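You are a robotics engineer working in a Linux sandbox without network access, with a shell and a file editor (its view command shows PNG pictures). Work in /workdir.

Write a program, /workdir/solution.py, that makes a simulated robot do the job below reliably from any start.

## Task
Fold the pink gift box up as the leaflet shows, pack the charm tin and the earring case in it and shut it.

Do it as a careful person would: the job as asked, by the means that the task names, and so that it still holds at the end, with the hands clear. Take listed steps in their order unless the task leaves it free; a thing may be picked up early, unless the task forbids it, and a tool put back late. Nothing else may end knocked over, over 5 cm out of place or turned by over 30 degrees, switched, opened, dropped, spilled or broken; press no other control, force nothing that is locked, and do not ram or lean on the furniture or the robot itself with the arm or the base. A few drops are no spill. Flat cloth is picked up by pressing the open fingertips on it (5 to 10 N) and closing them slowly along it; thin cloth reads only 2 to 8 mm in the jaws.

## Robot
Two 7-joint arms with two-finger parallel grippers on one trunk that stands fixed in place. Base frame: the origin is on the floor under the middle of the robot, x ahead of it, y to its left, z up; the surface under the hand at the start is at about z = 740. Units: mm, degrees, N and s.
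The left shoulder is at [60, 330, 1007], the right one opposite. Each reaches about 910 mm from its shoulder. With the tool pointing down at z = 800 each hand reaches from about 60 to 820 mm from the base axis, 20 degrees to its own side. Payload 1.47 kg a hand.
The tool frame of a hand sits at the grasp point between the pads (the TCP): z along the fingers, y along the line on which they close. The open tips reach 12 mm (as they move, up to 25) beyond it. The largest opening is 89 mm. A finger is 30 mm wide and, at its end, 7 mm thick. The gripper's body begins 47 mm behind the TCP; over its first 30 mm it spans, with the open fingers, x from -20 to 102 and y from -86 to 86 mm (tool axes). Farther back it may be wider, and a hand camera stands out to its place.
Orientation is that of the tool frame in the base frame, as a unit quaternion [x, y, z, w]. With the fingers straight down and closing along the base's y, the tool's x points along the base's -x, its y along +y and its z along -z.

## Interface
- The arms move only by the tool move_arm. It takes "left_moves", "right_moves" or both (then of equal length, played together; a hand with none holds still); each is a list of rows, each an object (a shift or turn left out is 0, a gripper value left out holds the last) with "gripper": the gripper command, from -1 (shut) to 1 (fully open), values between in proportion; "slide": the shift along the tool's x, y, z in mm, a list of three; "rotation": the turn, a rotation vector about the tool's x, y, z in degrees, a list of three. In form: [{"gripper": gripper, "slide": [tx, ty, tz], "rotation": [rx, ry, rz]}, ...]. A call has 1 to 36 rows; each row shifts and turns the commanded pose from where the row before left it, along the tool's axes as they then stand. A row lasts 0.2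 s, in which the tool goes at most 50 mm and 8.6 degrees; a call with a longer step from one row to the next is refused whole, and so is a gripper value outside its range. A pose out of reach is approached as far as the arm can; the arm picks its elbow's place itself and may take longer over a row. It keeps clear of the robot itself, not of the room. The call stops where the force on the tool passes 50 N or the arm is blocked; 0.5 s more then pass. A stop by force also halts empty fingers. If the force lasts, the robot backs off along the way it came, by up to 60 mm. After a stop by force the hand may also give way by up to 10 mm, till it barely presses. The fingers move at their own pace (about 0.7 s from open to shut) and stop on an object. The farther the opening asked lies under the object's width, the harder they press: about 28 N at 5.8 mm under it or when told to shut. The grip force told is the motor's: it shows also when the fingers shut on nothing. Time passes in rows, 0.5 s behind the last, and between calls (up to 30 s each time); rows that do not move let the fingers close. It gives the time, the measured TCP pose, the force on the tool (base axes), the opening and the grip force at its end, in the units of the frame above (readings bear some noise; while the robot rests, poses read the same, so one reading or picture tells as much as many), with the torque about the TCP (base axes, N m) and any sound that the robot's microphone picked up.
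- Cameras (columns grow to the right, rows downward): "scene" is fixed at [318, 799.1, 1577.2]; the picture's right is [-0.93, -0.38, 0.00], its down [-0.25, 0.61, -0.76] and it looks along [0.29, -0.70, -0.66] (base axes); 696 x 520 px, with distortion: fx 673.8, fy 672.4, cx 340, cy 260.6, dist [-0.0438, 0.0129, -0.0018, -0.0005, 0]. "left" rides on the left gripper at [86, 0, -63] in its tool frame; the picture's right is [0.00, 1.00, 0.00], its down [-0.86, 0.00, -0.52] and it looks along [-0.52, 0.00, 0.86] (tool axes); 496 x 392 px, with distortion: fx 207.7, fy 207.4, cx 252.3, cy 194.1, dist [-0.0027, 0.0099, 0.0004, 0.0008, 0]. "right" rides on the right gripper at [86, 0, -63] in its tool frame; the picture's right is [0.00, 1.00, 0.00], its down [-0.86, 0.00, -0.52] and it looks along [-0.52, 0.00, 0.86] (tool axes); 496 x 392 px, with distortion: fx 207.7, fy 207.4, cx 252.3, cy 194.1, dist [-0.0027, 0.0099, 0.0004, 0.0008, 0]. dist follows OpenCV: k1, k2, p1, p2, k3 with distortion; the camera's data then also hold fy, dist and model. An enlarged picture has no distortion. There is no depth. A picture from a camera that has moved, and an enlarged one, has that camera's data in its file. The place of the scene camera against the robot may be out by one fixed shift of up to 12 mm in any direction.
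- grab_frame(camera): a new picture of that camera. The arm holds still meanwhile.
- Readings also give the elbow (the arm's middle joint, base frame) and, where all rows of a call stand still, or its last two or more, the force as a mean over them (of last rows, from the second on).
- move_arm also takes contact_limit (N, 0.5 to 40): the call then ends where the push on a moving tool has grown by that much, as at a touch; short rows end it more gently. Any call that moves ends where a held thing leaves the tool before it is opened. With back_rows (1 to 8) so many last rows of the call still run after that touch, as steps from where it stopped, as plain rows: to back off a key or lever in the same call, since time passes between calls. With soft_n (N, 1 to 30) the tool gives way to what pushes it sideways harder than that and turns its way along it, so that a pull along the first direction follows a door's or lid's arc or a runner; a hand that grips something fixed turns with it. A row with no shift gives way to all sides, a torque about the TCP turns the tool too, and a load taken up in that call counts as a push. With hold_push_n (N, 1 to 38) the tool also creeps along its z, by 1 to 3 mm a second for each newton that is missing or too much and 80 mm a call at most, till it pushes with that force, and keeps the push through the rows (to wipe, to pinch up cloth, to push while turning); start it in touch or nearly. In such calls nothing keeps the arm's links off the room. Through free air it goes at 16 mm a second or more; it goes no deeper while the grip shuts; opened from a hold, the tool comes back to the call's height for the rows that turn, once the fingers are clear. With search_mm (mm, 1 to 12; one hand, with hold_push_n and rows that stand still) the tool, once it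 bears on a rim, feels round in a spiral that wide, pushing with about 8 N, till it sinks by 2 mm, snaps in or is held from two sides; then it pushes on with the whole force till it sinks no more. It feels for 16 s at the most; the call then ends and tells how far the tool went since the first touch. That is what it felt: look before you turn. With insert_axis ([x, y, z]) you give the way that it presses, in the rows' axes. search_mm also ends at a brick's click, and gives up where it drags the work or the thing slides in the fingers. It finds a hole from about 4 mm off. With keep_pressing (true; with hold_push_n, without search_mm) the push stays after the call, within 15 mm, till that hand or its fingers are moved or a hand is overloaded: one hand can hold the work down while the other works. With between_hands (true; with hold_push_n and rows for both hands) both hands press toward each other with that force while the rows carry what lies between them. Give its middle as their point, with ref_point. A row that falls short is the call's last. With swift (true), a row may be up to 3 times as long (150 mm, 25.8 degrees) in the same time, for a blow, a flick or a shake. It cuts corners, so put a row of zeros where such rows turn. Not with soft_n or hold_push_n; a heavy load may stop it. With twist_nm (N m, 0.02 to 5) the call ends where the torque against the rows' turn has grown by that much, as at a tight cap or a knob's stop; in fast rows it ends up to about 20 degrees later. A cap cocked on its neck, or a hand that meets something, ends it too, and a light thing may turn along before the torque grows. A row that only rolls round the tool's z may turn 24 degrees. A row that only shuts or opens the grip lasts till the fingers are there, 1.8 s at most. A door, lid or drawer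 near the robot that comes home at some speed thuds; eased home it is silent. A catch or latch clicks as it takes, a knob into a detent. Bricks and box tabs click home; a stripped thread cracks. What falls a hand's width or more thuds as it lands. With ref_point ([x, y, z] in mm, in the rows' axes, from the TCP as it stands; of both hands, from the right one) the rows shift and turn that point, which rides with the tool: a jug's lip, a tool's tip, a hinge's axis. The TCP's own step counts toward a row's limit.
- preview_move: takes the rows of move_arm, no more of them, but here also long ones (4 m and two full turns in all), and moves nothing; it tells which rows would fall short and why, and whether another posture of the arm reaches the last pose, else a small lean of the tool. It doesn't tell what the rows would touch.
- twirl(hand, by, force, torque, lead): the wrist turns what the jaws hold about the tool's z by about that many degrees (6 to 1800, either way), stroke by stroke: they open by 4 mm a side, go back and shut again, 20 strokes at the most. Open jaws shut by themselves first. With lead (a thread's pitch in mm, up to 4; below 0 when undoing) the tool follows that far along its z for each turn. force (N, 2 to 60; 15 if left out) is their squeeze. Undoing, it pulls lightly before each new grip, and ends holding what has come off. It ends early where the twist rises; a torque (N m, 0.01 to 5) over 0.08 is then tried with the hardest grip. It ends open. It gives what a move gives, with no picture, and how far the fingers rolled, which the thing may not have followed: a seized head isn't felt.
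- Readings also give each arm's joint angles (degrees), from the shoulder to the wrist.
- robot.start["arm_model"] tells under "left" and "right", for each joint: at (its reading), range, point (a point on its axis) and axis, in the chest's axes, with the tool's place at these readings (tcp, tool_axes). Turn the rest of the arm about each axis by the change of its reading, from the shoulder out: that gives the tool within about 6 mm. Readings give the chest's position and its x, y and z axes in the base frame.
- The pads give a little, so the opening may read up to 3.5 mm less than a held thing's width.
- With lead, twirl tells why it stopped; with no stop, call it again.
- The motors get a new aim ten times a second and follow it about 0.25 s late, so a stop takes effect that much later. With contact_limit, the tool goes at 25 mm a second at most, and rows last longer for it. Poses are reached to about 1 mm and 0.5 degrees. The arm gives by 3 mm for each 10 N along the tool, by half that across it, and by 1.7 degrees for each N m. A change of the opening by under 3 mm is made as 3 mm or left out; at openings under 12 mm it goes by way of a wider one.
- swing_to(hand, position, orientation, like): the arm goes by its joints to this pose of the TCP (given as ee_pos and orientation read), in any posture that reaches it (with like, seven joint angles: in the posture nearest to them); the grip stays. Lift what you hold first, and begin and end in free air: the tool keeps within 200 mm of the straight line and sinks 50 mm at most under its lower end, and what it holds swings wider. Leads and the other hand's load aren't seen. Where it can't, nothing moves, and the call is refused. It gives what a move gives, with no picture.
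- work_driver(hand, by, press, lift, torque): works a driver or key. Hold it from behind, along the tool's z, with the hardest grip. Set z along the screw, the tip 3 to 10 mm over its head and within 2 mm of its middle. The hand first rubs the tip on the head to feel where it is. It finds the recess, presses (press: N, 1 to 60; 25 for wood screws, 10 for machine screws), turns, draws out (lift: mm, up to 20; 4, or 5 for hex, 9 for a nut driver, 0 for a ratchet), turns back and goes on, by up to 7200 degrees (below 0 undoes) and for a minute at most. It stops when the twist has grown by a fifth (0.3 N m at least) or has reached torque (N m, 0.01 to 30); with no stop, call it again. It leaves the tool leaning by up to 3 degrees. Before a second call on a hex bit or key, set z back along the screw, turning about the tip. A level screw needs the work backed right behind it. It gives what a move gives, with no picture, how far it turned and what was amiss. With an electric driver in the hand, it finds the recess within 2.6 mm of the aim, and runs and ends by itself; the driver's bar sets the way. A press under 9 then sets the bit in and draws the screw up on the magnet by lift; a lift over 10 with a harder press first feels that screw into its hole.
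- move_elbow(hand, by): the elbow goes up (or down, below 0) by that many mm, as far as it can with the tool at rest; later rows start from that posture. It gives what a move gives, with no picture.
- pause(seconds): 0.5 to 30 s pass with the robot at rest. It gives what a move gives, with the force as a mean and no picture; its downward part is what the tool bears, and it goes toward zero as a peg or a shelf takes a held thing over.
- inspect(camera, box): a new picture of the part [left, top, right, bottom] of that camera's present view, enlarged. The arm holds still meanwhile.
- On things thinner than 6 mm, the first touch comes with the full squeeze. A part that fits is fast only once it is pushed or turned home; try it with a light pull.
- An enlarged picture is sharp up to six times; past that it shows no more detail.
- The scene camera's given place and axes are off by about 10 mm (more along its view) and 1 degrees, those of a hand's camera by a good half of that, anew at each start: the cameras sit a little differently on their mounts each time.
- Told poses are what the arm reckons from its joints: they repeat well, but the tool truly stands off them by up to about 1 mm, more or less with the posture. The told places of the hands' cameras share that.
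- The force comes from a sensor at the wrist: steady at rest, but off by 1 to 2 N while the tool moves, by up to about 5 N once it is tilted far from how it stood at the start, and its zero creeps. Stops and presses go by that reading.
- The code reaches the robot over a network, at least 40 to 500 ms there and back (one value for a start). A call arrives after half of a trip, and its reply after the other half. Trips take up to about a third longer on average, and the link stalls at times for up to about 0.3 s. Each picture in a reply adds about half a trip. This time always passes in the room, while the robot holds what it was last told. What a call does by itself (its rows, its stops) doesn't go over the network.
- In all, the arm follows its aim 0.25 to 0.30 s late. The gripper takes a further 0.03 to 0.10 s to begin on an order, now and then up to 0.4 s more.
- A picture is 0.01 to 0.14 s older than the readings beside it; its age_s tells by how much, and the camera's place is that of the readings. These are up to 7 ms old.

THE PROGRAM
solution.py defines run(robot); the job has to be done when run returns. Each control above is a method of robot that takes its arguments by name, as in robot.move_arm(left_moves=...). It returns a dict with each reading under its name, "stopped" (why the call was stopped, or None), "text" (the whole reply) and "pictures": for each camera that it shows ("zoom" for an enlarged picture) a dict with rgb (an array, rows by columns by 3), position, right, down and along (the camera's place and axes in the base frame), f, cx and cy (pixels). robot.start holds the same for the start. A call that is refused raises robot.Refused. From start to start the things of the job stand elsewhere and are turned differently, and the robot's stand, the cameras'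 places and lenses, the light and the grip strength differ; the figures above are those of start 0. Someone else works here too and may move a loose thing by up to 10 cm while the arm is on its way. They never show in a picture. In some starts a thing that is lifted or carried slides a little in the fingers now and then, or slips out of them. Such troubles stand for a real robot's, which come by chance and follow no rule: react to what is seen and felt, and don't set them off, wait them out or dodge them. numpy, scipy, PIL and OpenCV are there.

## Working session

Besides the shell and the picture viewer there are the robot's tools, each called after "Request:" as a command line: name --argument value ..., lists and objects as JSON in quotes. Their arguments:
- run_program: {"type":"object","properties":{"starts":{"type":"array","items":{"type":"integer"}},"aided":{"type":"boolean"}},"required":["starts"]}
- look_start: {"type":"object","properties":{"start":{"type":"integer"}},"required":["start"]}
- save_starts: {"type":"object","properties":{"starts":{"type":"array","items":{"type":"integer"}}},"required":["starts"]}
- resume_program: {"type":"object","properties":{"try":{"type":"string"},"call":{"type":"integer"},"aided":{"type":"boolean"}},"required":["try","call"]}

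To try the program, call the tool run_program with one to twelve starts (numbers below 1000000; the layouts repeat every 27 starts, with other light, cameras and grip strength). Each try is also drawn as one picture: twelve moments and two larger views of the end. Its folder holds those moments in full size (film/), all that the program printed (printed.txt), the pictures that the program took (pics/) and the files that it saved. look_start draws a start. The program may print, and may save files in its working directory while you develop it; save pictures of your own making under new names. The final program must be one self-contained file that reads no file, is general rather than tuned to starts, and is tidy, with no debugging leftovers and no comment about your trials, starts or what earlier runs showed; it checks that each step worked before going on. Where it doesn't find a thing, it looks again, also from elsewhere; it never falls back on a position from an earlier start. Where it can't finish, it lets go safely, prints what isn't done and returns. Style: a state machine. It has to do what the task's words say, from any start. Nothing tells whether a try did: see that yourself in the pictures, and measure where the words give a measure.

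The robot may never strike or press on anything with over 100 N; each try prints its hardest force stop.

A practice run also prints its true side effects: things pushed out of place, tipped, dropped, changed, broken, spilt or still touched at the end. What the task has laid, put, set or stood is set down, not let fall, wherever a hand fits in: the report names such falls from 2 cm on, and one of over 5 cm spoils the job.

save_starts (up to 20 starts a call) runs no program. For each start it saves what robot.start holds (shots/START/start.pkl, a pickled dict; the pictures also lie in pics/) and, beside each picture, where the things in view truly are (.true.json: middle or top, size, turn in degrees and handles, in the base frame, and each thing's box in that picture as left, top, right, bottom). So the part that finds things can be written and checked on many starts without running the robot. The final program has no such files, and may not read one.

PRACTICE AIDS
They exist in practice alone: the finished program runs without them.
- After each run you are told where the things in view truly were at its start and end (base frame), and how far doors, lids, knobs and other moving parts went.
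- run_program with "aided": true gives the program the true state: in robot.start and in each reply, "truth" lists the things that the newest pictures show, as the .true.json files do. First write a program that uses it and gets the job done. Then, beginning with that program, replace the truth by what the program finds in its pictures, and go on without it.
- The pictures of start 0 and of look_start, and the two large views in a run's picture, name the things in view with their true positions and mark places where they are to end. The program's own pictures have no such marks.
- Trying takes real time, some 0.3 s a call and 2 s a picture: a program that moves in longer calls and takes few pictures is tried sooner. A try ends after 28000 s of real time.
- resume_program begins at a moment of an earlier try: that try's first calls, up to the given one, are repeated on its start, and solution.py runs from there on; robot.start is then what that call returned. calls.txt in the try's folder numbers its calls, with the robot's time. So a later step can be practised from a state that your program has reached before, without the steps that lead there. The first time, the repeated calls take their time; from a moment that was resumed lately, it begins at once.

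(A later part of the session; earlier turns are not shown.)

```bash
cd /workdir; cat src/a_head.py src/b_arms.py src/c_box.py src/e_bench.py
```

```text
"""Fold the pink gift box, pack the charm tin and the earring case, and shut it.

The job is a state machine (class Job). Each state looks at the box with a hand camera, does one
step of the leaflet, and checks the result before it names the next state.

Box frame: origin under the middle of the base, +x to the right side wall, +y to the lid, z up.
Units are mm, degrees and N.
"""
import re
from collections import Counter, namedtuple
from itertools import product

import cv2
import numpy as np
from scipy.spatial.transform import Rotation

X, Y, Z = np.eye(3)
TABLE = 740.0
LEFT, RIGHT = 'left', 'right'
HANDS = (LEFT, RIGHT)
OTHER = {LEFT: RIGHT, RIGHT: LEFT}
SHOULDER = {LEFT: np.array([60.0, 330.0, 1007.0]), RIGHT: np.array([60.0, -330.0, 1007.0])}
OUTWARD = {LEFT: Y, RIGHT: -Y}


class Trouble(Exception):
    """A step did not go as it should."""


# ---------------------------------------------------------------------------------- geometry

def unit(v):
    return np.asarray(v, float) / np.linalg.norm(v)


def cos_sin(angle):
    return np.array([np.cos(np.radians(angle)), np.sin(np.radians(angle))])


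def turn_about(axis, angle):
    return Rotation.from_rotvec(unit(axis) * np.radians(angle)).as_matrix()


def turn_z(angle):
    c, s = cos_sin(angle)
    return np.array([[c, -s, 0], [s, c, 0], [0, 0, 1]])


def wrap(angle):
    return (angle + 180) % 360 - 180


def bearing(v):
    return np.degrees(np.arctan2(v[1], v[0]))


def level(v):
    return np.array([v[0], v[1], 0.0])


def downward(camera, lean=(0, 0)):
    """Tool axes: fingers down, camera toward `camera`, hand leaning by `lean` (degrees in x, y)."""
    x = unit(level(camera))
    axes = np.column_stack([x, np.cross(-Z, x), -Z])
    angle = np.hypot(lean[0], lean[1])
    return turn_about(np.cross(Z, level(lean)), angle) @ axes if angle else axes


# -------------------------------------------------------------------------------------- arms

SHUT, WIDE = 0.0, 88.7
WRIST_BEHIND_TCP, FULL_REACH = 247.0, 700.0
Pose = namedtuple('Pose', 'p axes opening', defaults=(None, None, None))
STILL = [Pose()]


def finger_reach(opening):
    """How far the fingertips stand beyond the TCP."""
    return np.interp(opening, [0, 20, 40, 60, 75, WIDE], [24.5, 25.2, 23.9, 20.8, 16.9, 12])


def wrist_distance(hand, pose):
    return np.linalg.norm(pose.p - pose.axes[:, 2] * WRIST_BEHIND_TCP - SHOULDER[hand])


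def elbow_up_joints(model, chest, pose):
    """Joint angles for a pose, with the elbow over the line from the shoulder to the wrist."""
    at, limits = np.radians(model['at']), np.radians(model['range'])
    points, axes = np.array(model['point']) + chest, np.array(model['axis'])

    def forward(q):
        turn, shift, joints = np.eye(3), np.zeros(3), []
        for point, axis, change in zip(points, axes, q - at):
            joints.append((turn @ point + shift, turn @ axis))
            own = Rotation.from_rotvec(axis * change).as_matrix()
            shift, turn = shift + turn @ (point - own @ point), turn @ own
        return turn @ (model['tcp'] + chest) + shift, turn @ np.array(model['tool_axes']).T, joints

    heading = np.radians(bearing(pose.p - points[0])) * axes[0][2]
    q = np.array([heading, 0.3, 0, 1.8, 0, 1.1, 0])
    for _ in range(100):
        p, tool, joints = forward(q)
        error = np.r_[(pose.p - p) / 300, Rotation.from_matrix(pose.axes @ tool.T).as_rotvec()]
        slope = np.array([np.r_[np.cross(axis, p - point) / 300, axis] for point, axis in joints]).T
        slope[:, 2] = 0
        change = slope.T @ np.linalg.solve(slope @ slope.T + 1e-4 * np.eye(6), error)
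        q = np.clip(q + change / max(1, np.abs(change).max() / 0.4), *limits.T)
    return np.degrees(q).tolist()


class Arms:
    """Moves the hands through poses in the base frame and keeps the newest readings."""

    def __init__(self, robot):
        self.robot = robot
        self.reading = robot.start
        self.aim = {hand: self.pose(hand) for hand in HANDS}
        self.clicks = 0

    def pose(self, hand):
        axes = Rotation.from_quat(self.reading[hand + '_orientation']).as_matrix()
        return Pose(np.array(self.reading[hand + '_ee_pos'], float), axes)

    def width(self, hand):
        return self.reading[hand + '_width']

    def grips(self, hand):
        return self.width(hand) > 1 and self.reading[hand + '_gripper_force'] > 5

    def force(self, hand):
        return np.array(self.reading.get(hand + '_mean force', self.reading[hand + '_ft_force']))

    def tip(self, hand):
        p, axes, _ = self.pose(hand)
        return p + axes[:, 2] * finger_reach(self.width(hand))

    def settle(self, hand):
        """Take the measured pose for the commanded one; the hand must bear no load."""
        self.aim[hand] = self.pose(hand)

    def _call(self, control, **arguments):
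        self.reading = getattr(self.robot, control)(**arguments)
        for heard in re.findall(r'heard:.*', self.reading['text']):
            self.clicks += heard.count('click')
        return self.reading

    def _interpolate(self, paths, step, turn_step):
        """Each hand's poses row by row, with no row longer than `step` and `turn_step`."""
        rows = {hand: [self.aim[hand]] for hand in paths}
        for i in range(max(map(len, paths.values()))):
            legs, count = {}, 1
            for hand, path in paths.items():
                start, goal = rows[hand][-1], path[min(i, len(path) - 1)]
                shift = np.zeros(3) if goal.p is None else goal.p - start.p
                end_axes = start.axes if goal.axes is None else goal.axes
                turn = Rotation.from_matrix(start.axes.T @ end_axes).as_rotvec()
                legs[hand] = start, shift, turn, goal.opening
                count = max(count, np.linalg.norm(shift) / step, np.degrees(np.linalg.norm(turn)) / turn_step)
            for hand, (start, shift, turn, opening) in legs.items():
                for part in np.linspace(0, 1, int(np.ceil(count)) + 1)[1:]:
                    axes = start.axes @ Rotation.from_rotvec(turn * part).as_matrix()
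                    rows[hand].append(Pose(start.p + shift * part, axes, opening))
        return rows

    @staticmethod
    def _row(start, end):
        row = {'slide': (start.axes.T @ (end.p - start.p)).tolist(),
               'rotation': Rotation.from_matrix(start.axes.T @ end.axes).as_rotvec(degrees=True).tolist()}
        if end.opening is not None:
            row['gripper'] = float(np.clip(2 * end.opening / WIDE - 1, -1, 1))
        return row

    def move_both(self, paths, step=40, turn=8, touch=None, carrying=False):
        """Follow the paths. False if a touch of `touch` N, or the loss of a load, ended them."""
        rows = self._interpolate(paths, step, turn)
        options = {'contact_limit': touch} if touch else {}
        while (count := min(36, len(next(iter(rows.values()))) - 1)) > 0:
            moves = {hand + '_moves': [self._row(*poses[i:i + 2]) for i in range(count)]
                     for hand, poses in rows.items()}
            reply = self._call('move_arm', **moves, **options)
            stop, short = reply['stopped'], 'out of reach' in reply['text']
            if not stop and not short:
                rows = {hand: poses[count:] for hand, poses in rows.items()}
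                self.aim.update({hand: Pose(*poses[0][:2]) for hand, poses in rows.items()})
                continue
            idle = {hand: [aim] for hand, aim in self.aim.items() if hand not in rows}
            for hand in HANDS if stop else rows:
                self.settle(hand)
            if short:
                raise Trouble('a pose is out of reach')
            if 'left the tool' in stop and not carrying:
                done = re.search(r'row (\d+)', stop)
                done = int(done.group(1)) if done else count
                rest = {hand: poses[done:] for hand, poses in rows.items()}
                return self.move_both({**idle, **rest}, step, turn, touch)
            if 'left the tool' in stop or (touch and 'passed its limit' not in stop):
                return False
            raise Trouble('the arm was stopped: ' + stop)
        return True

    def move(self, hand, path, **options):
        return self.move_both({hand: path}, **options)

    def shift(self, hand, by, **options):
        return self.move(hand, [Pose(self.aim[hand].p + by)] + STILL * 2, **options)

    def grip(self, hand, opening):
        return self.move(hand, [Pose(opening=opening)] * 3)

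    def travel(self, hand, goal, height, down=False):
        """Go up, across with the fingertips at least `height` over the table, and down if asked."""
        def lifted(pose):
            tip = pose.p + pose.axes[:, 2] * finger_reach(SHUT)
            p = pose.p + Z * max(0, TABLE + height - tip[2])
            too_far = wrist_distance(hand, Pose(p, pose.axes)) - max(FULL_REACH, wrist_distance(hand, pose))
            return p + unit(level(SHOULDER[hand] - p)) * max(0, too_far)

        def roll(pose):
            return wrap(bearing(pose.axes[:, 0]) - bearing(pose.p - SHOULDER[hand]))

        start = self.aim[hand]
        path = [Pose(lifted(start))]
        turn = roll(goal) - roll(start)
        if abs(turn) > 120:
            path.append(Pose((lifted(start) + lifted(goal)) / 2, turn_z(turn / 2) @ start.axes))
        path.append(goal._replace(p=lifted(goal)))
        self.move(hand, path + ([goal] if down else []) + STILL)

    def swing(self, hand, goal, like=None):
        """Go by the joints to a pose in free air, in the elbow-up posture unless `like` gives another."""
        start = self.robot.start
        like = like or elbow_up_joints(start['arm_model'][hand], np.array(start['chest position']), goal)
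        reply = self._call('swing_to', hand=hand, position=goal.p.tolist(), like=like,
                           orientation=Rotation.from_matrix(goal.axes).as_quat().tolist())
        self.settle(hand)
        if reply['stopped']:
            raise Trouble('the arm was stopped: ' + reply['stopped'])


# ----------------------------------------------------------------------------------- the box

CARD = 2.7
HALF_WIDTH, HALF_DEPTH, WALL = 81.45, 66.5, 51.15
EAR_HINGE, WALL_TOP, INNER_WALL, LID, FLAP = 63.15, 6.75, 49.6, 122.95, 43.5
WING_HINGE, WING_MIDDLE, TAB = 77.05, 194.0, 45.0
SIDE = {RIGHT: 1, LEFT: -1}
Panel = namedtuple('Panel', 'parent hinge outward outline')


def _panels():
    """The panels of the flat blank, each after the one that it is hinged to."""
    def both_halves(*corners):
        return np.array(corners + tuple((-x, y) for x, y in corners[::-1]), float)

    front, back = -HALF_DEPTH - WALL, HALF_DEPTH + WALL
    inner, flap = front - WALL_TOP, back + LID
    panels = {
        'base': Panel(None, X, X, both_halves((80.1, -HALF_DEPTH), (80.1, HALF_DEPTH))),
        'front wall': Panel('base', -Y * HALF_DEPTH, -Y, both_halves((82.8, front - 1), (82.8, -HALF_DEPTH))),
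        'wall top': Panel('front wall', Y * front, -Y, both_halves((79, inner), (79, front))),
        'inner wall': Panel('wall top', Y * inner, -Y, both_halves(
            (27, -174), (29, -177), (61, -177), (63, -174), (75.5, -174), (79, inner))),
        'back wall': Panel('base', Y * HALF_DEPTH, Y, both_halves((HALF_WIDTH, HALF_DEPTH), (HALF_WIDTH, back))),
        'lid': Panel('back wall', Y * back, Y, both_halves((75.7, back), (75.7, flap))),
        'flap': Panel('lid', Y * flap, Y, both_halves((72.5, flap), (61, flap + FLAP)))}
    side = np.array([(HALF_WIDTH, -64), (132.7, -64), (132.7, 64), (HALF_WIDTH, 64)])
    ears = {end: np.array([(84.7, EAR_HINGE), (131, EAR_HINGE), (131, tip - 19.5), (121, tip), (84.7, tip)]) * (1, y)
            for end, y, tip in (('front', -1, 123.5), ('back', 1, 121.8))}
    wing = np.array([(WING_HINGE, 123.5), (85, 125.5), (94, 131), (103.5, 141.5), (109.5, 151), (120.2, 171.3),
                     (120.2, 217.5), (WING_HINGE, 234.5)])
    for name, x in SIDE.items():
        panels[name + ' side'] = Panel('base', X * x * HALF_WIDTH, X * x, side * (x, 1))
        panels[name + ' wing'] = Panel('lid', X * x * WING_HINGE, X * x, wing * (x, 1))
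        for end, y in (('front', -1), ('back', 1)):
            panels[f'{name} {end} ear'] = Panel(name + ' side', Y * y * EAR_HINGE, Y * y, ears[end] * (x, 1))
    return panels


PANELS = _panels()


class Box:
    """Where the box stands and how far each of its panels is folded."""

    def __init__(self, x, y, yaw, folds=None):
        self.x, self.y, self.yaw = x, y, yaw
        self.folds = dict(folds or dict.fromkeys(PANELS, 0.0))
        self.origin, self.axes = np.array([x, y, TABLE]), turn_z(yaw)

    def moved(self, dx=0, dy=0, turn=0):
        return Box(self.x + dx, self.y + dy, wrap(self.yaw + turn), self.folds)

    def folded(self, folds):
        return Box(self.x, self.y, self.yaw, {**self.folds, **folds})

    def is_near(self, other, shift, turn):
        return np.linalg.norm(self.origin - other.origin) < shift and abs(wrap(self.yaw - other.yaw)) < turn

    def lid_rise(self):
        """The angle at which the lid's end stands over the back wall's hinge."""
        wall = self.folds['back wall']
        return bearing(WALL * cos_sin(wall) + LID * cos_sin(wall + self.folds['lid']))

    def place(self, points):
        return self.origin + np.asarray(points, float) @ self.axes.T

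    def local(self, points):
        return (np.asarray(points, float) - self.origin) @ self.axes

    def pose(self, tip, axes, opening=SHUT):
        """The tool's pose with its fingertips at `tip`; both are given in the box frame."""
        axes = self.axes @ axes
        return Pose(self.place(tip) - axes[:, 2] * finger_reach(opening), axes, opening)

    def frames(self):
        """For each panel, the turn and shift that take points of the flat blank to their places."""
        frames = {None: (self.axes, self.origin)}
        for name, panel in PANELS.items():
            turn, shift = frames[panel.parent]
            own = turn_about((panel.outward[1], -panel.outward[0], 0), self.folds[name])
            hinge = panel.hinge + Z * CARD / 2
            frames[name] = turn @ own, shift + turn @ (hinge - own @ hinge)
        del frames[None]
        return frames

    def faces(self, eye):
        """For each panel, the corners of the face that is turned toward `eye`, flat and in place."""
        faces = {}
        for name, (turn, shift) in self.frames().items():
            outline = PANELS[name].outline
            inner_face = (eye - shift) @ turn[:, 2] > CARD / 2
            flat = np.column_stack([outline, np.full(len(outline), CARD * inner_face)])
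            faces[name] = flat, flat @ turn.T + shift
        return faces


# ------------------------------------------------------------------------- looking and holding

CAMERA_IN_TOOL = np.array([86.0, 0.0, -63.0])
EASY_REACH = 620.0
TIP_HALF_WIDTH, TIP_THICKNESS, TIP_ROUNDING = 16.0, 6.25, 4.0
OVER_WALLS, OVER_LID = 90.0, 235.0
REST = {hand: Pose(np.array([430.0, 0.0, 1040.0]) + OUTWARD[hand] * 380, downward(X), SHUT) for hand in HANDS}


def camera_pose(hand, eye, camera=X, lean=18):
    """The pose that has the hand's camera at `eye`; it leans and stays back as far as its reach needs."""
    back = unit(level(SHOULDER[hand] - eye))
    for more in range(0, 200, 3):
        axes = downward(camera, -X * lean + back * min(more, 21))
        pose = Pose(eye + back * 3 * max(more - 21, 0) - axes @ CAMERA_IN_TOOL, axes, SHUT)
        if wrist_distance(hand, pose) < EASY_REACH:
            break
    return pose


def on_surface(point, axes):
    """The pose of shut fingers whose lowest corner touches a level surface at `point`."""
    up = np.abs(axes[2])
    sag = up @ [TIP_HALF_WIDTH - TIP_ROUNDING, TIP_THICKNESS, -TIP_ROUNDING] + TIP_ROUNDING
    return Pose(point + Z * sag - axes[:, 2] * finger_reach(SHUT), axes, SHUT)


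def pressing(hand, point):
    """The shift that adds about 1 N to a downward press. The arm also gives away from its shoulder."""
    return 0.3 * unit(level(SHOULDER[hand] - point)) - 0.7 * Z


class Bench:
    """What is known of the things on the table, and the ways to look at them and hold them."""

    def __init__(self, robot):
        self.robot = robot
        self.arms = Arms(robot)
        self.mounts = {camera: np.zeros(6) for camera in HANDS}
        self.box = None
        self.locked = {}
        self.held = None
        self.headroom = OVER_WALLS

    def view(self, camera):
        return View(camera, self.robot.grab_frame(camera=camera)['pictures'][camera], self.mounts[camera])

    def go(self, hand, pose):
        """Go over everything that stands on the table, and then down to the pose."""
        if self.held and self.held[0] == hand:
            self.held = None
        if np.linalg.norm(self.arms.aim[hand].p - pose.p) > 1 or not np.allclose(self.arms.aim[hand].axes, pose.axes):
            self.arms.travel(hand, pose, self.headroom, down=True)

    def rest(self, hand):
        """Bring a hand out of the way. It goes by its joints, which also unwinds the elbow."""
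        arms = self.arms
        if self.held and self.held[0] == hand:
            self.held = None
        if np.linalg.norm(arms.aim[hand].p - REST[hand].p) > 5:
            arms.travel(hand, arms.aim[hand], self.headroom + 60)
            try:
                arms.swing(hand, REST[hand])
            except self.robot.Refused:
                self.go(hand, REST[hand])

    def withdraw(self, hand):
        """Let go of any card, and draw the fingers out along their length."""
        arms = self.arms
        if arms.tip(hand)[2] < TABLE + self.headroom:
            if arms.grips(hand):
                arms.grip(hand, max(60, arms.width(hand) + 10))
            arms.shift(hand, arms.aim[hand].axes[:, 2] * -70, step=15)

    def beside(self, hand, y=30):
        """The pose from which a hand sees the box without being in the other's way."""
        return camera_pose(hand, self.box.place((0, y, 300)) + X * 50 + OUTWARD[hand] * 125)

    def loose_folds(self):
        return [name for name, angle in self.box.folds.items() if abs(angle) > 3 and name not in self.locked]

    def look(self, hand, y=30, read=()):
        """Find the box anew from beside it, and with it the folds named in `read`."""
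        def match(box):
            box = read_folds(view, fit([view], box)[0], read)
            return fit([view], box, sorted({*self.loose_folds(), *read}))

        def guesses():
            yield self.box
            rough = locate([view], self.box, np.arange(-45, 46, 5))
            yield rough
            for shift in (X, Y, -X, -Y):
                yield self.box.moved(*shift[:2] * 15)
            for distance in (15, -15, 30, -30, 45, -45, 60, -60):
                yield rough.moved(*rough.axes[:2, 1] * distance)

        self.go(hand, self.beside(hand, y))
        view, best, best_share = self.view(hand), None, 0.6
        for box, share in map(match, guesses()):
            if share > best_share + 0.03:
                best, best_share = box, share
            if best_share > 0.8:
                break
        if not best:
            raise Trouble('the box is not to be seen as it should be')
        self.box = best
        return view

    def find_box(self, read):
        """Look for a box that may have moved far: from either side, and from ahead and behind."""
        for y, hand in product((30, 110, -30), HANDS):
            try:
                return self.look(hand, y, read)
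            except Trouble:
                self.rest(hand)
        raise Trouble('the box is not to be found')

    def press(self, poses, force):
        """Come down on the poses, one for each hand, and press there with `force`."""
        arms = self.arms
        for hand, pose in poses.items():
            self.go(hand, pose._replace(p=pose.p + Z * 65))
        if not arms.move_both({hand: [Pose(pose.p + Z * 5)] + STILL * 2 for hand, pose in poses.items()}, touch=6):
            raise Trouble('a hand met something on its way down')
        unloaded = {hand: arms.force(hand)[2] for hand in poses}
        aims, missing = {hand: pose.p for hand, pose in poses.items()}, dict.fromkeys(poses, force * 0.65)
        for _ in range(5):
            aims = {hand: aim + pressing(hand, aim) * missing[hand] for hand, aim in aims.items()}
            arms.move_both({hand: [Pose(aim)] + STILL * 2 for hand, aim in aims.items()}, step=3)
            missing = {hand: force - arms.force(hand)[2] + unloaded[hand] for hand in poses}
            if max(missing.values()) < 0.12 * force:
                return
        raise Trouble('nothing bears the hand where the card should be')

    def hold(self, hand, point, camera, lean, force=25, y=30):
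        """Hold the box down at a point with one hand and look at it with the other."""
        if self.held != (hand, point):
            self.go(OTHER[hand], self.beside(OTHER[hand], y))
            self.press({hand: on_surface(self.box.place(point), self.box.axes @ downward(camera, lean))}, force)
            pressed = self.box.place(point)
            self.look(OTHER[hand], y)
            if np.linalg.norm(self.box.place(point) - pressed) > 12:
                raise Trouble('the box has been moved')
            self.held = hand, point

    def hold_flat(self, hand, y=0):
        """Hold the middle strip of the blank from the hand's own side."""
        side = SIDE[hand]
        self.hold(hand, (side * 35, y, CARD), X * side, (side * 15, 0), y=max(y - 40, 30))
```

```bash
cd /workdir; cat src/g_carry.py; cat src/h_job.py | head -200
```

```text
# ---------------------------------------------------------------------------------- carrying

GRIP_HEIGHT, FINGER_ROOM = 4.0, 66.0


class Carrier(Folder):
    """Finding, taking and setting down the tin and the case."""

    def __init__(self, robot):
        super().__init__(robot)
        self.seen = {}
        self.in_hand = dict.fromkeys(HANDS)

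    def note_items(self, views):
        """Keep the newest clear sighting of each item."""
        for view in views:
            for item in (TIN, CASE):
                seen = find_item(view, item)
                if seen and seen.misfit < 10:
                    self.seen[item] = seen

    def floor_at(self, point):
        base = np.abs(self.box.local(point)[:2]) < (HALF_WIDTH, HALF_DEPTH)
        return CARD if base.all() else 0

    def way_from_walls(self, point):
        """The level way to a point from the nearest part of the tray or its lid; zero within them."""
        local = self.box.local(point)
        return self.box.axes @ level(local - np.clip(local, (-84, -69, 0), (84, 240, 0)))

    def search(self, item):
        """Look for an item from over its last place, and then from over all parts of the table."""
        spots = [np.array([x, y, TABLE]) for x in (560, 700) for y in (-380, -130, 130, 380)]
        if item in self.seen:
            last = self.seen.pop(item).p
            spots = [last] + sorted(spots, key=lambda spot: np.linalg.norm(spot - last))
        for spot in spots:
            hand = LEFT if spot[1] > self.box.y else RIGHT
            self.rest(OTHER[hand])
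            self.go(hand, camera_pose(hand, level(spot) + (40, 0, TABLE + 340)))
            seen = find_item(self.view(hand), item, self.floor_at(spot))
            if seen:
                self.seen[item] = seen
                return
        raise Trouble(f'the {item.name} is not to be seen')

    @staticmethod
    def grasp(hand, item, seen):
        """The pose that takes an item across its width; the hand leans back as far as its reach needs."""
        camera = unit(level(seen.p - SHOULDER[hand]))
        if item.length > item.width:
            length = turn_z(seen.heading) @ X
            camera = length * np.sign(length @ camera)
        for lean in range(0, 26, 5):
            height = GRIP_HEIGHT + finger_reach(item.width) + lean / 10
            pose = Pose(seen.p + Z * height, downward(camera, -camera * lean), item.width + 22)
            if wrist_distance(hand, pose) < FULL_REACH:
                break
        return pose

    def take(self, hand, item):
        """Take an item with upright fingers; one that lies too far for that is first brought nearer."""
        self.pick_up(hand, item)
        if self.arms.aim[hand].axes[2, 2] > -0.999:
            place = self.seen[item].p
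            self.move_over(hand, SHOULDER[hand] + unit(level(place - SHOULDER[hand])) * (FULL_REACH - 30))
            self.pick_up(hand, item)

    def move_over(self, hand, point):
        """Carry the held item low over the table to a point, and set it down there."""
        self.carry_to(hand, self.arms.aim[hand].p, 14)
        self.carry_to(hand, point, 14)
        self.set_down(hand)

    def slide(self, hand, item, by, axes):
        """Slide an item with the fingertips on its top, which takes no room beside it."""
        seen = self.seen[item]
        self.press({hand: on_surface(seen.p + Z * ITEM_HEIGHT, self.box.axes @ axes)}, 6)
        self.arms.shift(hand, by, step=5.5)
        self.arms.shift(hand, Z * 50, step=15)
        self.seen[item] = seen._replace(p=seen.p + by, misfit=np.inf)

    def pick_up(self, hand, item):
        """Look at an item from close by and grip it; one that lies by a wall is first slid clear."""
        arms = self.arms
        for _ in range(6):
            expected = self.seen[item]
            grasp = self.grasp(hand, item, expected)
            self.go(hand, grasp._replace(p=grasp.p + Z * 55))
            seen = find_item(self.view(hand), item, self.floor_at(expected.p))
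            if not seen:
                self.search(item)
                continue
            self.seen[item] = seen
            if np.linalg.norm(seen.p - expected.p) > 12 or seen.misfit > 10:
                continue
            way = self.way_from_walls(seen.p)
            if not self.locked or not 0 < np.linalg.norm(way) < FINGER_ROOM:
                break
            self.slide(hand, item, unit(way) * (FINGER_ROOM + 12) - way, downward(X))
        else:
            raise Trouble(f'the {item.name} is not where it was seen')
        grasp = self.grasp(hand, item, seen)
        arms.move(hand, [grasp._replace(p=grasp.p + Z * 30)] + STILL)
        if not arms.move(hand, [grasp], touch=6):
            raise Trouble(f'a finger came down on the {item.name}')
        arms.grip(hand, SHUT)
        self.in_hand[hand] = item
        self.check_grip(hand)

    def check_grip(self, hand):
        item = self.in_hand[hand]
        if abs(self.arms.width(hand) - item.width + 1) > 5:
            raise Trouble(f'the {item.name} is not in the fingers')

    def carry(self, hand, path, **options):
        self.arms.move(hand, path + STILL, carrying=True, **options)
        self.check_grip(hand)

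    def carry_to(self, hand, point, height, axes=None):
        """Bring the held item over a point, with its foot `height` over the table."""
        lift = GRIP_HEIGHT + finger_reach(self.in_hand[hand].width)
        self.carry(hand, [Pose(level(point) + Z * (TABLE + height + lift), axes)], step=25, turn=6)

    def offset_in_hand(self, hand):
        tool = self.arms.pose(hand)
        return tool.axes[:, 0] * find_in_hand(self.view(hand), self.in_hand[hand], tool)

    def lower(self, hand):
        """Lower the held item until something bears it. False if that isn't the table or the base."""
        arms, over = self.arms, self.arms.aim[hand].p
        lowest = level(over) + Z * (TABLE + self.floor_at(over) + finger_reach(self.in_hand[hand].width) + 0.5)
        if over[2] < lowest[2] + 14 or arms.move(hand, [Pose(lowest + Z * 14)], touch=4, carrying=True):
            arms.move(hand, [Pose(lowest)], step=2, touch=3, carrying=True)
        return arms.pose(hand).p[2] - lowest[2] < 19

    def release(self, hand):
        arms, item = self.arms, self.in_hand[hand]
        arms.grip(hand, max(item.width, arms.width(hand)) + 10)
        self.forget_load(hand)
        arms.move(hand, [Pose(arms.aim[hand].p + Z * 70), Pose(opening=item.width + 22)] + STILL, step=20)

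    def forget_load(self, hand):
        """Note that the hand's item now lies about where the hand is."""
        p, axes, _ = self.arms.pose(hand)
        self.seen[self.in_hand[hand]] = Sighting(level(p) + Z * (TABLE + self.floor_at(p)), bearing(axes[:, 0]), np.inf)
        self.in_hand[hand] = None

    def set_down(self, hand):
        borne = self.lower(hand)
        self.check_grip(hand)
        if not borne:
            raise Trouble(f'the {self.in_hand[hand].name} came down on something')
        self.release(hand)

    def let_go(self):
        """Set down what is still held, leave the box alone, and bring both hands to rest."""
        self.held = None
        for hand in HANDS:
            if self.in_hand[hand] and self.arms.grips(hand):
                self.lower(hand)
                self.release(hand)
            elif self.in_hand[hand]:
                self.forget_load(hand)
        for hand in sorted(HANDS, key=lambda hand: self.arms.force(hand)[2]):
            self.withdraw(hand)
        for hand in HANDS:
            self.rest(hand)


# ----------------------------------------------------------------------------------- the job

DRAG_MIDDLE, DRAG_GAIN = np.array([0.0, 30.0, CARD]), 1.15
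CLEARANCE = 100.0
OVERVIEW = np.array([640.0, 0.0, TABLE + 340])
PLACES = {TIN: (LEFT, np.array([38.0, 3.0, CARD])), CASE: (RIGHT, np.array([-31.0, 3.0, CARD]))}
DOUBLE_WALL = {'front wall': 89.5, 'wall top': 90.5, 'inner wall': 89, 'left front ear': 90, 'right front ear': 90}
MOST_TRIES = 4
Step = namedtuple('Step', 'words folds', defaults=((),))
STEPS = {
    'survey': Step('finding the blank'),
    'clear_space': Step('making room'),
    'place_blank': Step('placing the blank'),
    'fold_sides': Step('folding the sides', ('left side', 'right side')),
    'fold_ears': Step('folding the ears', [name for name in PANELS if name.endswith(('side', 'ear'))]),
    'roll_front_wall': Step('locking the front wall',
                            ('left side', 'right side', 'front wall', 'wall top', 'inner wall')),
    'fold_wings': Step("folding the lid's wings", ('left wing', 'right wing')),
    'turn_box': Step('turning the box'),
    'fold_flap': Step('folding the flap', ('flap',)),
    'raise_back_wall': Step('raising the back wall', ('back wall', 'lid')),
    'pack_tin': Step('packing the charm tin'),
    'pack_case': Step('packing the earring case'),
    'check_contents': Step('checking the contents'),
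    'shut_lid': Step('shutting the lid', ('back wall', 'lid', 'flap'))}


def between(start, goal, shift, turn):
    """The box after a part of its shift and of its turn from `start` to `goal`."""
    yaw = start.yaw + wrap(goal.yaw - start.yaw) * turn
    middle = start.place(DRAG_MIDDLE) * (1 - shift) + goal.place(DRAG_MIDDLE) * shift
    x, y, _ = middle - turn_z(yaw) @ DRAG_MIDDLE
    return Box(x, y, wrap(yaw), start.folds)


def next_drag(start, goal):
    """The parts of the way to `goal` that one drag covers."""
    way = np.linalg.norm(goal.place(DRAG_MIDDLE) - start.place(DRAG_MIDDLE))
    return min(DRAG_GAIN, 120 / max(way, 1)), min(DRAG_GAIN, 60 / max(abs(wrap(goal.yaw - start.yaw)), 1))


def clearance(point, boxes):
    outlines = (panel.outline.astype(np.float32) for panel in PANELS.values())
    hull = cv2.convexHull(np.concatenate(list(outlines)))
    return min(-cv2.pointPolygonTest(hull, tuple(box.local(point)[:2]), True) for box in boxes)


class Job(Carrier):
    """The state machine. Each state does a step, checks it, and returns the next state."""

    def __init__(self, robot):
        super().__init__(robot)
        self.folding_place = self.packing_place = None
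        self.drags = 0

    def survey(self):
        """Find the blank, the table's edge and the items, and fit the hand cameras on the blank."""
        views = []
        for hand in HANDS:
            self.arms.swing(hand, REST[hand])
            views.append(self.view(hand))
        for hand in HANDS:
            self.go(hand, camera_pose(hand, OVERVIEW + OUTWARD[hand] * 190))
            views.append(self.view(hand))
        self.box = locate(views, Box(550, 0, 0), np.arange(0, 360, 5))
        if abs(self.box.y) > 400 or self.box.x > 800:
            raise Trouble('no blank lies within reach')
        for hand in HANDS:
            self.rest(OTHER[hand])
            out, middle = OUTWARD[hand], self.box.place((0, 45, 320))
            middle = middle + out * max(0, -80 - middle @ out)
            for offset, camera, lean in ((X * 50 + out * 70, X, 18), (out * 130, out, 0), (out * -60, -out, 0)):
                self.go(hand, camera_pose(hand, middle + offset, camera, lean))
                views.append(self.view(hand))
        self.rest(RIGHT)
        self.box = locate(views[2:], self.box, np.arange(0, 360, 4))
        self.box, _ = fit(views, self.box, mounts=self.mounts, reaches=(14, 10, 5, 3, 2))
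        if min(fit([view for view in views if view.camera == hand], self.box, reaches=(2,))[1] for hand in HANDS) < 0.7:
            raise Trouble('the flat blank is not to be seen')
        self.note_items(views)
        edge = table_edge(views)
        self.folding_place = Box(np.clip(edge + 118, 430, max(505, edge + 85)), 0, -90)
        self.packing_place = Box(max(505, edge + 95), -20, 0)
        return self.clear_space

    def space_needed(self):
        """Places that the blank and the box will pass through."""
        boxes = [self.box]
        for _ in range(5):
            start = boxes[-1]
            shift, turn = np.minimum(next_drag(start, self.folding_place), 1)
            boxes += [between(start, self.folding_place, shift * part, turn * part) for part in (0.25, 0.5, 0.75, 1)]
        return boxes + [between(self.folding_place, self.packing_place, part, part) for part in np.linspace(0, 1, 7)]

    def clear_space(self):
        """Set aside an item that lies where the blank or the hands will go."""
        needed = self.space_needed()
        for item in PLACES:
            if item not in self.seen:
                self.search(item)
        for item, other in ((TIN, CASE), (CASE, TIN)):
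            if clearance(self.seen[item].p, needed) > CLEARANCE:
                continue
            hand = LEFT if self.seen[item].p[1] > self.seen[other].p[1] else RIGHT
            spots = [np.array([x, y * OUTWARD[hand][1], TABLE]) for x in range(int(self.packing_place.x), 730, 15)
                     for y in range(200, 441, 15)]
            spots = [spot for spot in spots if np.linalg.norm(spot - self.seen[other].p) > 120]
            spot = max(spots, key=lambda spot: 10 * min(clearance(spot, needed), CLEARANCE + 15)
                       - np.linalg.norm(spot - self.seen[item].p))
            if clearance(spot, needed) < clearance(self.seen[item].p, needed) + 10:
                continue
            self.take(hand, item)
            self.move_over(hand, spot)
            self.rest(hand)
        return self.place_blank

    def place_blank(self):
        """Drag the blank with two fingertips until its front end overhangs the table's edge."""
        hand = LEFT if self.box.y > 0 else RIGHT
        self.go(OTHER[hand], self.beside(OTHER[hand]))
        self.note_items([self.look(hand)])
        start, goal = self.box, self.folding_place
        slack = np.clip(self.drags - 4, 0, 4)
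        if start.is_near(goal, 10 + slack, 4 + slack):
            self.drags = 0
            return self.fold_sides
        self.drags += 1
        if self.drags % 14 == 0:
            raise Trouble('the blank does not follow the fingers')
        if self.drags < 8 and min(clearance(seen.p, self.space_needed()) for seen in self.seen.values()) < 45:
            return self.clear_space
        span, spread, ahead = (48, 15, 0) if self.loose_folds() else (115, 0, 45)
        shift, turn = next_drag(start, goal)
        way = [between(start, goal, shift * part, turn * part) for part in np.linspace(0, 1, 5)]
        paths = {}
        for hand in HANDS:
            outward = OUTWARD[hand] @ way[2].axes
            paths[hand] = []
            for box in way:
                point = box.place(DRAG_MIDDLE + outward * span)
                back = level(SHOULDER[hand] - point)
                lean = unit(back) * np.clip((np.linalg.norm(back) - 600) / 4.7, 0, 28) + box.axes @ outward * spread
                paths[hand].append(on_surface(point, downward(turn_z(ahead * SIDE[hand]) @ box.axes @ outward, lean)))
        self.press({hand: path[0] for hand, path in paths.items()}, 10)
        self.arms.move_both({hand: [pose._replace(p=pose.p + self.arms.aim[hand].p - path[0].p) for pose in path[1:]]
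                             + STILL for hand, path in paths.items()}, step=5.5)
        self.arms.move_both({hand: [Pose(self.arms.aim[hand].p + Z * 40)] for hand in HANDS}, step=15)
        self.box = between(start, goal, shift / DRAG_GAIN, turn / DRAG_GAIN)
        return self.place_blank

    def fold_up(self, hand, name, middle, length, top, rest):
        """Raise a panel that the other hand holds, and check that it stays near `rest` degrees."""
        panel = PANELS[name]
        hinge = panel.hinge + middle
        if self.box.folds[name] < 20:
            self.lift_edge(hand, hinge, panel.outward, length)
        self.sweep(hand, hinge, panel.outward, length, top, rest - 15)
        self.box = self.box.folded({name: rest})
        self.look(hand, max(hinge[1] - 40, 30), [name])
        if self.box.folds[name] < rest - 15:
            raise Trouble(f'the {name} is not up')

    def is_astray(self):
        """A front end that is still low must leave a finger room between the table and the trunk."""
        if self.box.folds['front wall'] < 30 and abs(self.box.x - self.folding_place.x) > 14:
            return True
        return not self.box.is_near(self.folding_place, 25, 10)

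    def fold_sides(self):
        if self.is_astray():
            return self.place_blank
        for hand in (RIGHT, LEFT):
            if self.box.folds[hand + ' side'] < 50:
                self.hold_flat(OTHER[hand])
                self.fold_up(hand, hand + ' side', 0 * Y, 51, 136, 69)
        return self.fold_ears

    def fold_ears(self):
        if self.is_astray():
            return self.place_blank
        for hand in (LEFT, RIGHT):
            ears = {FRONT: hand + ' front ear', BACK: hand + ' back ear'}
            due = {end: name for end, name in ears.items() if self.box.folds[name] < 60}
            if not due:
                continue
            self.hold_flat(OTHER[hand])
            for end in due:
                self.sweep_ear(hand, end, 160 if end == FRONT else 179)
            self.box = self.box.folded({hand + ' side': 55, **{name: 85 + 6 * end for end, name in due.items()}})
            self.look(hand, read=[hand + ' side', *due.values()])
            if min(self.box.folds[name] for name in due.values()) < 60:
                raise Trouble(f'a {hand} ear is not folded in')
        self.stand_sides()
        self.box = self.box.folded({hand + ' side': 69 for hand in HANDS})
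        self.go(LEFT, self.beside(LEFT))
        self.look(RIGHT)
        return self.roll_front_wall

    def roll_front_wall(self):
        if self.is_astray():
```

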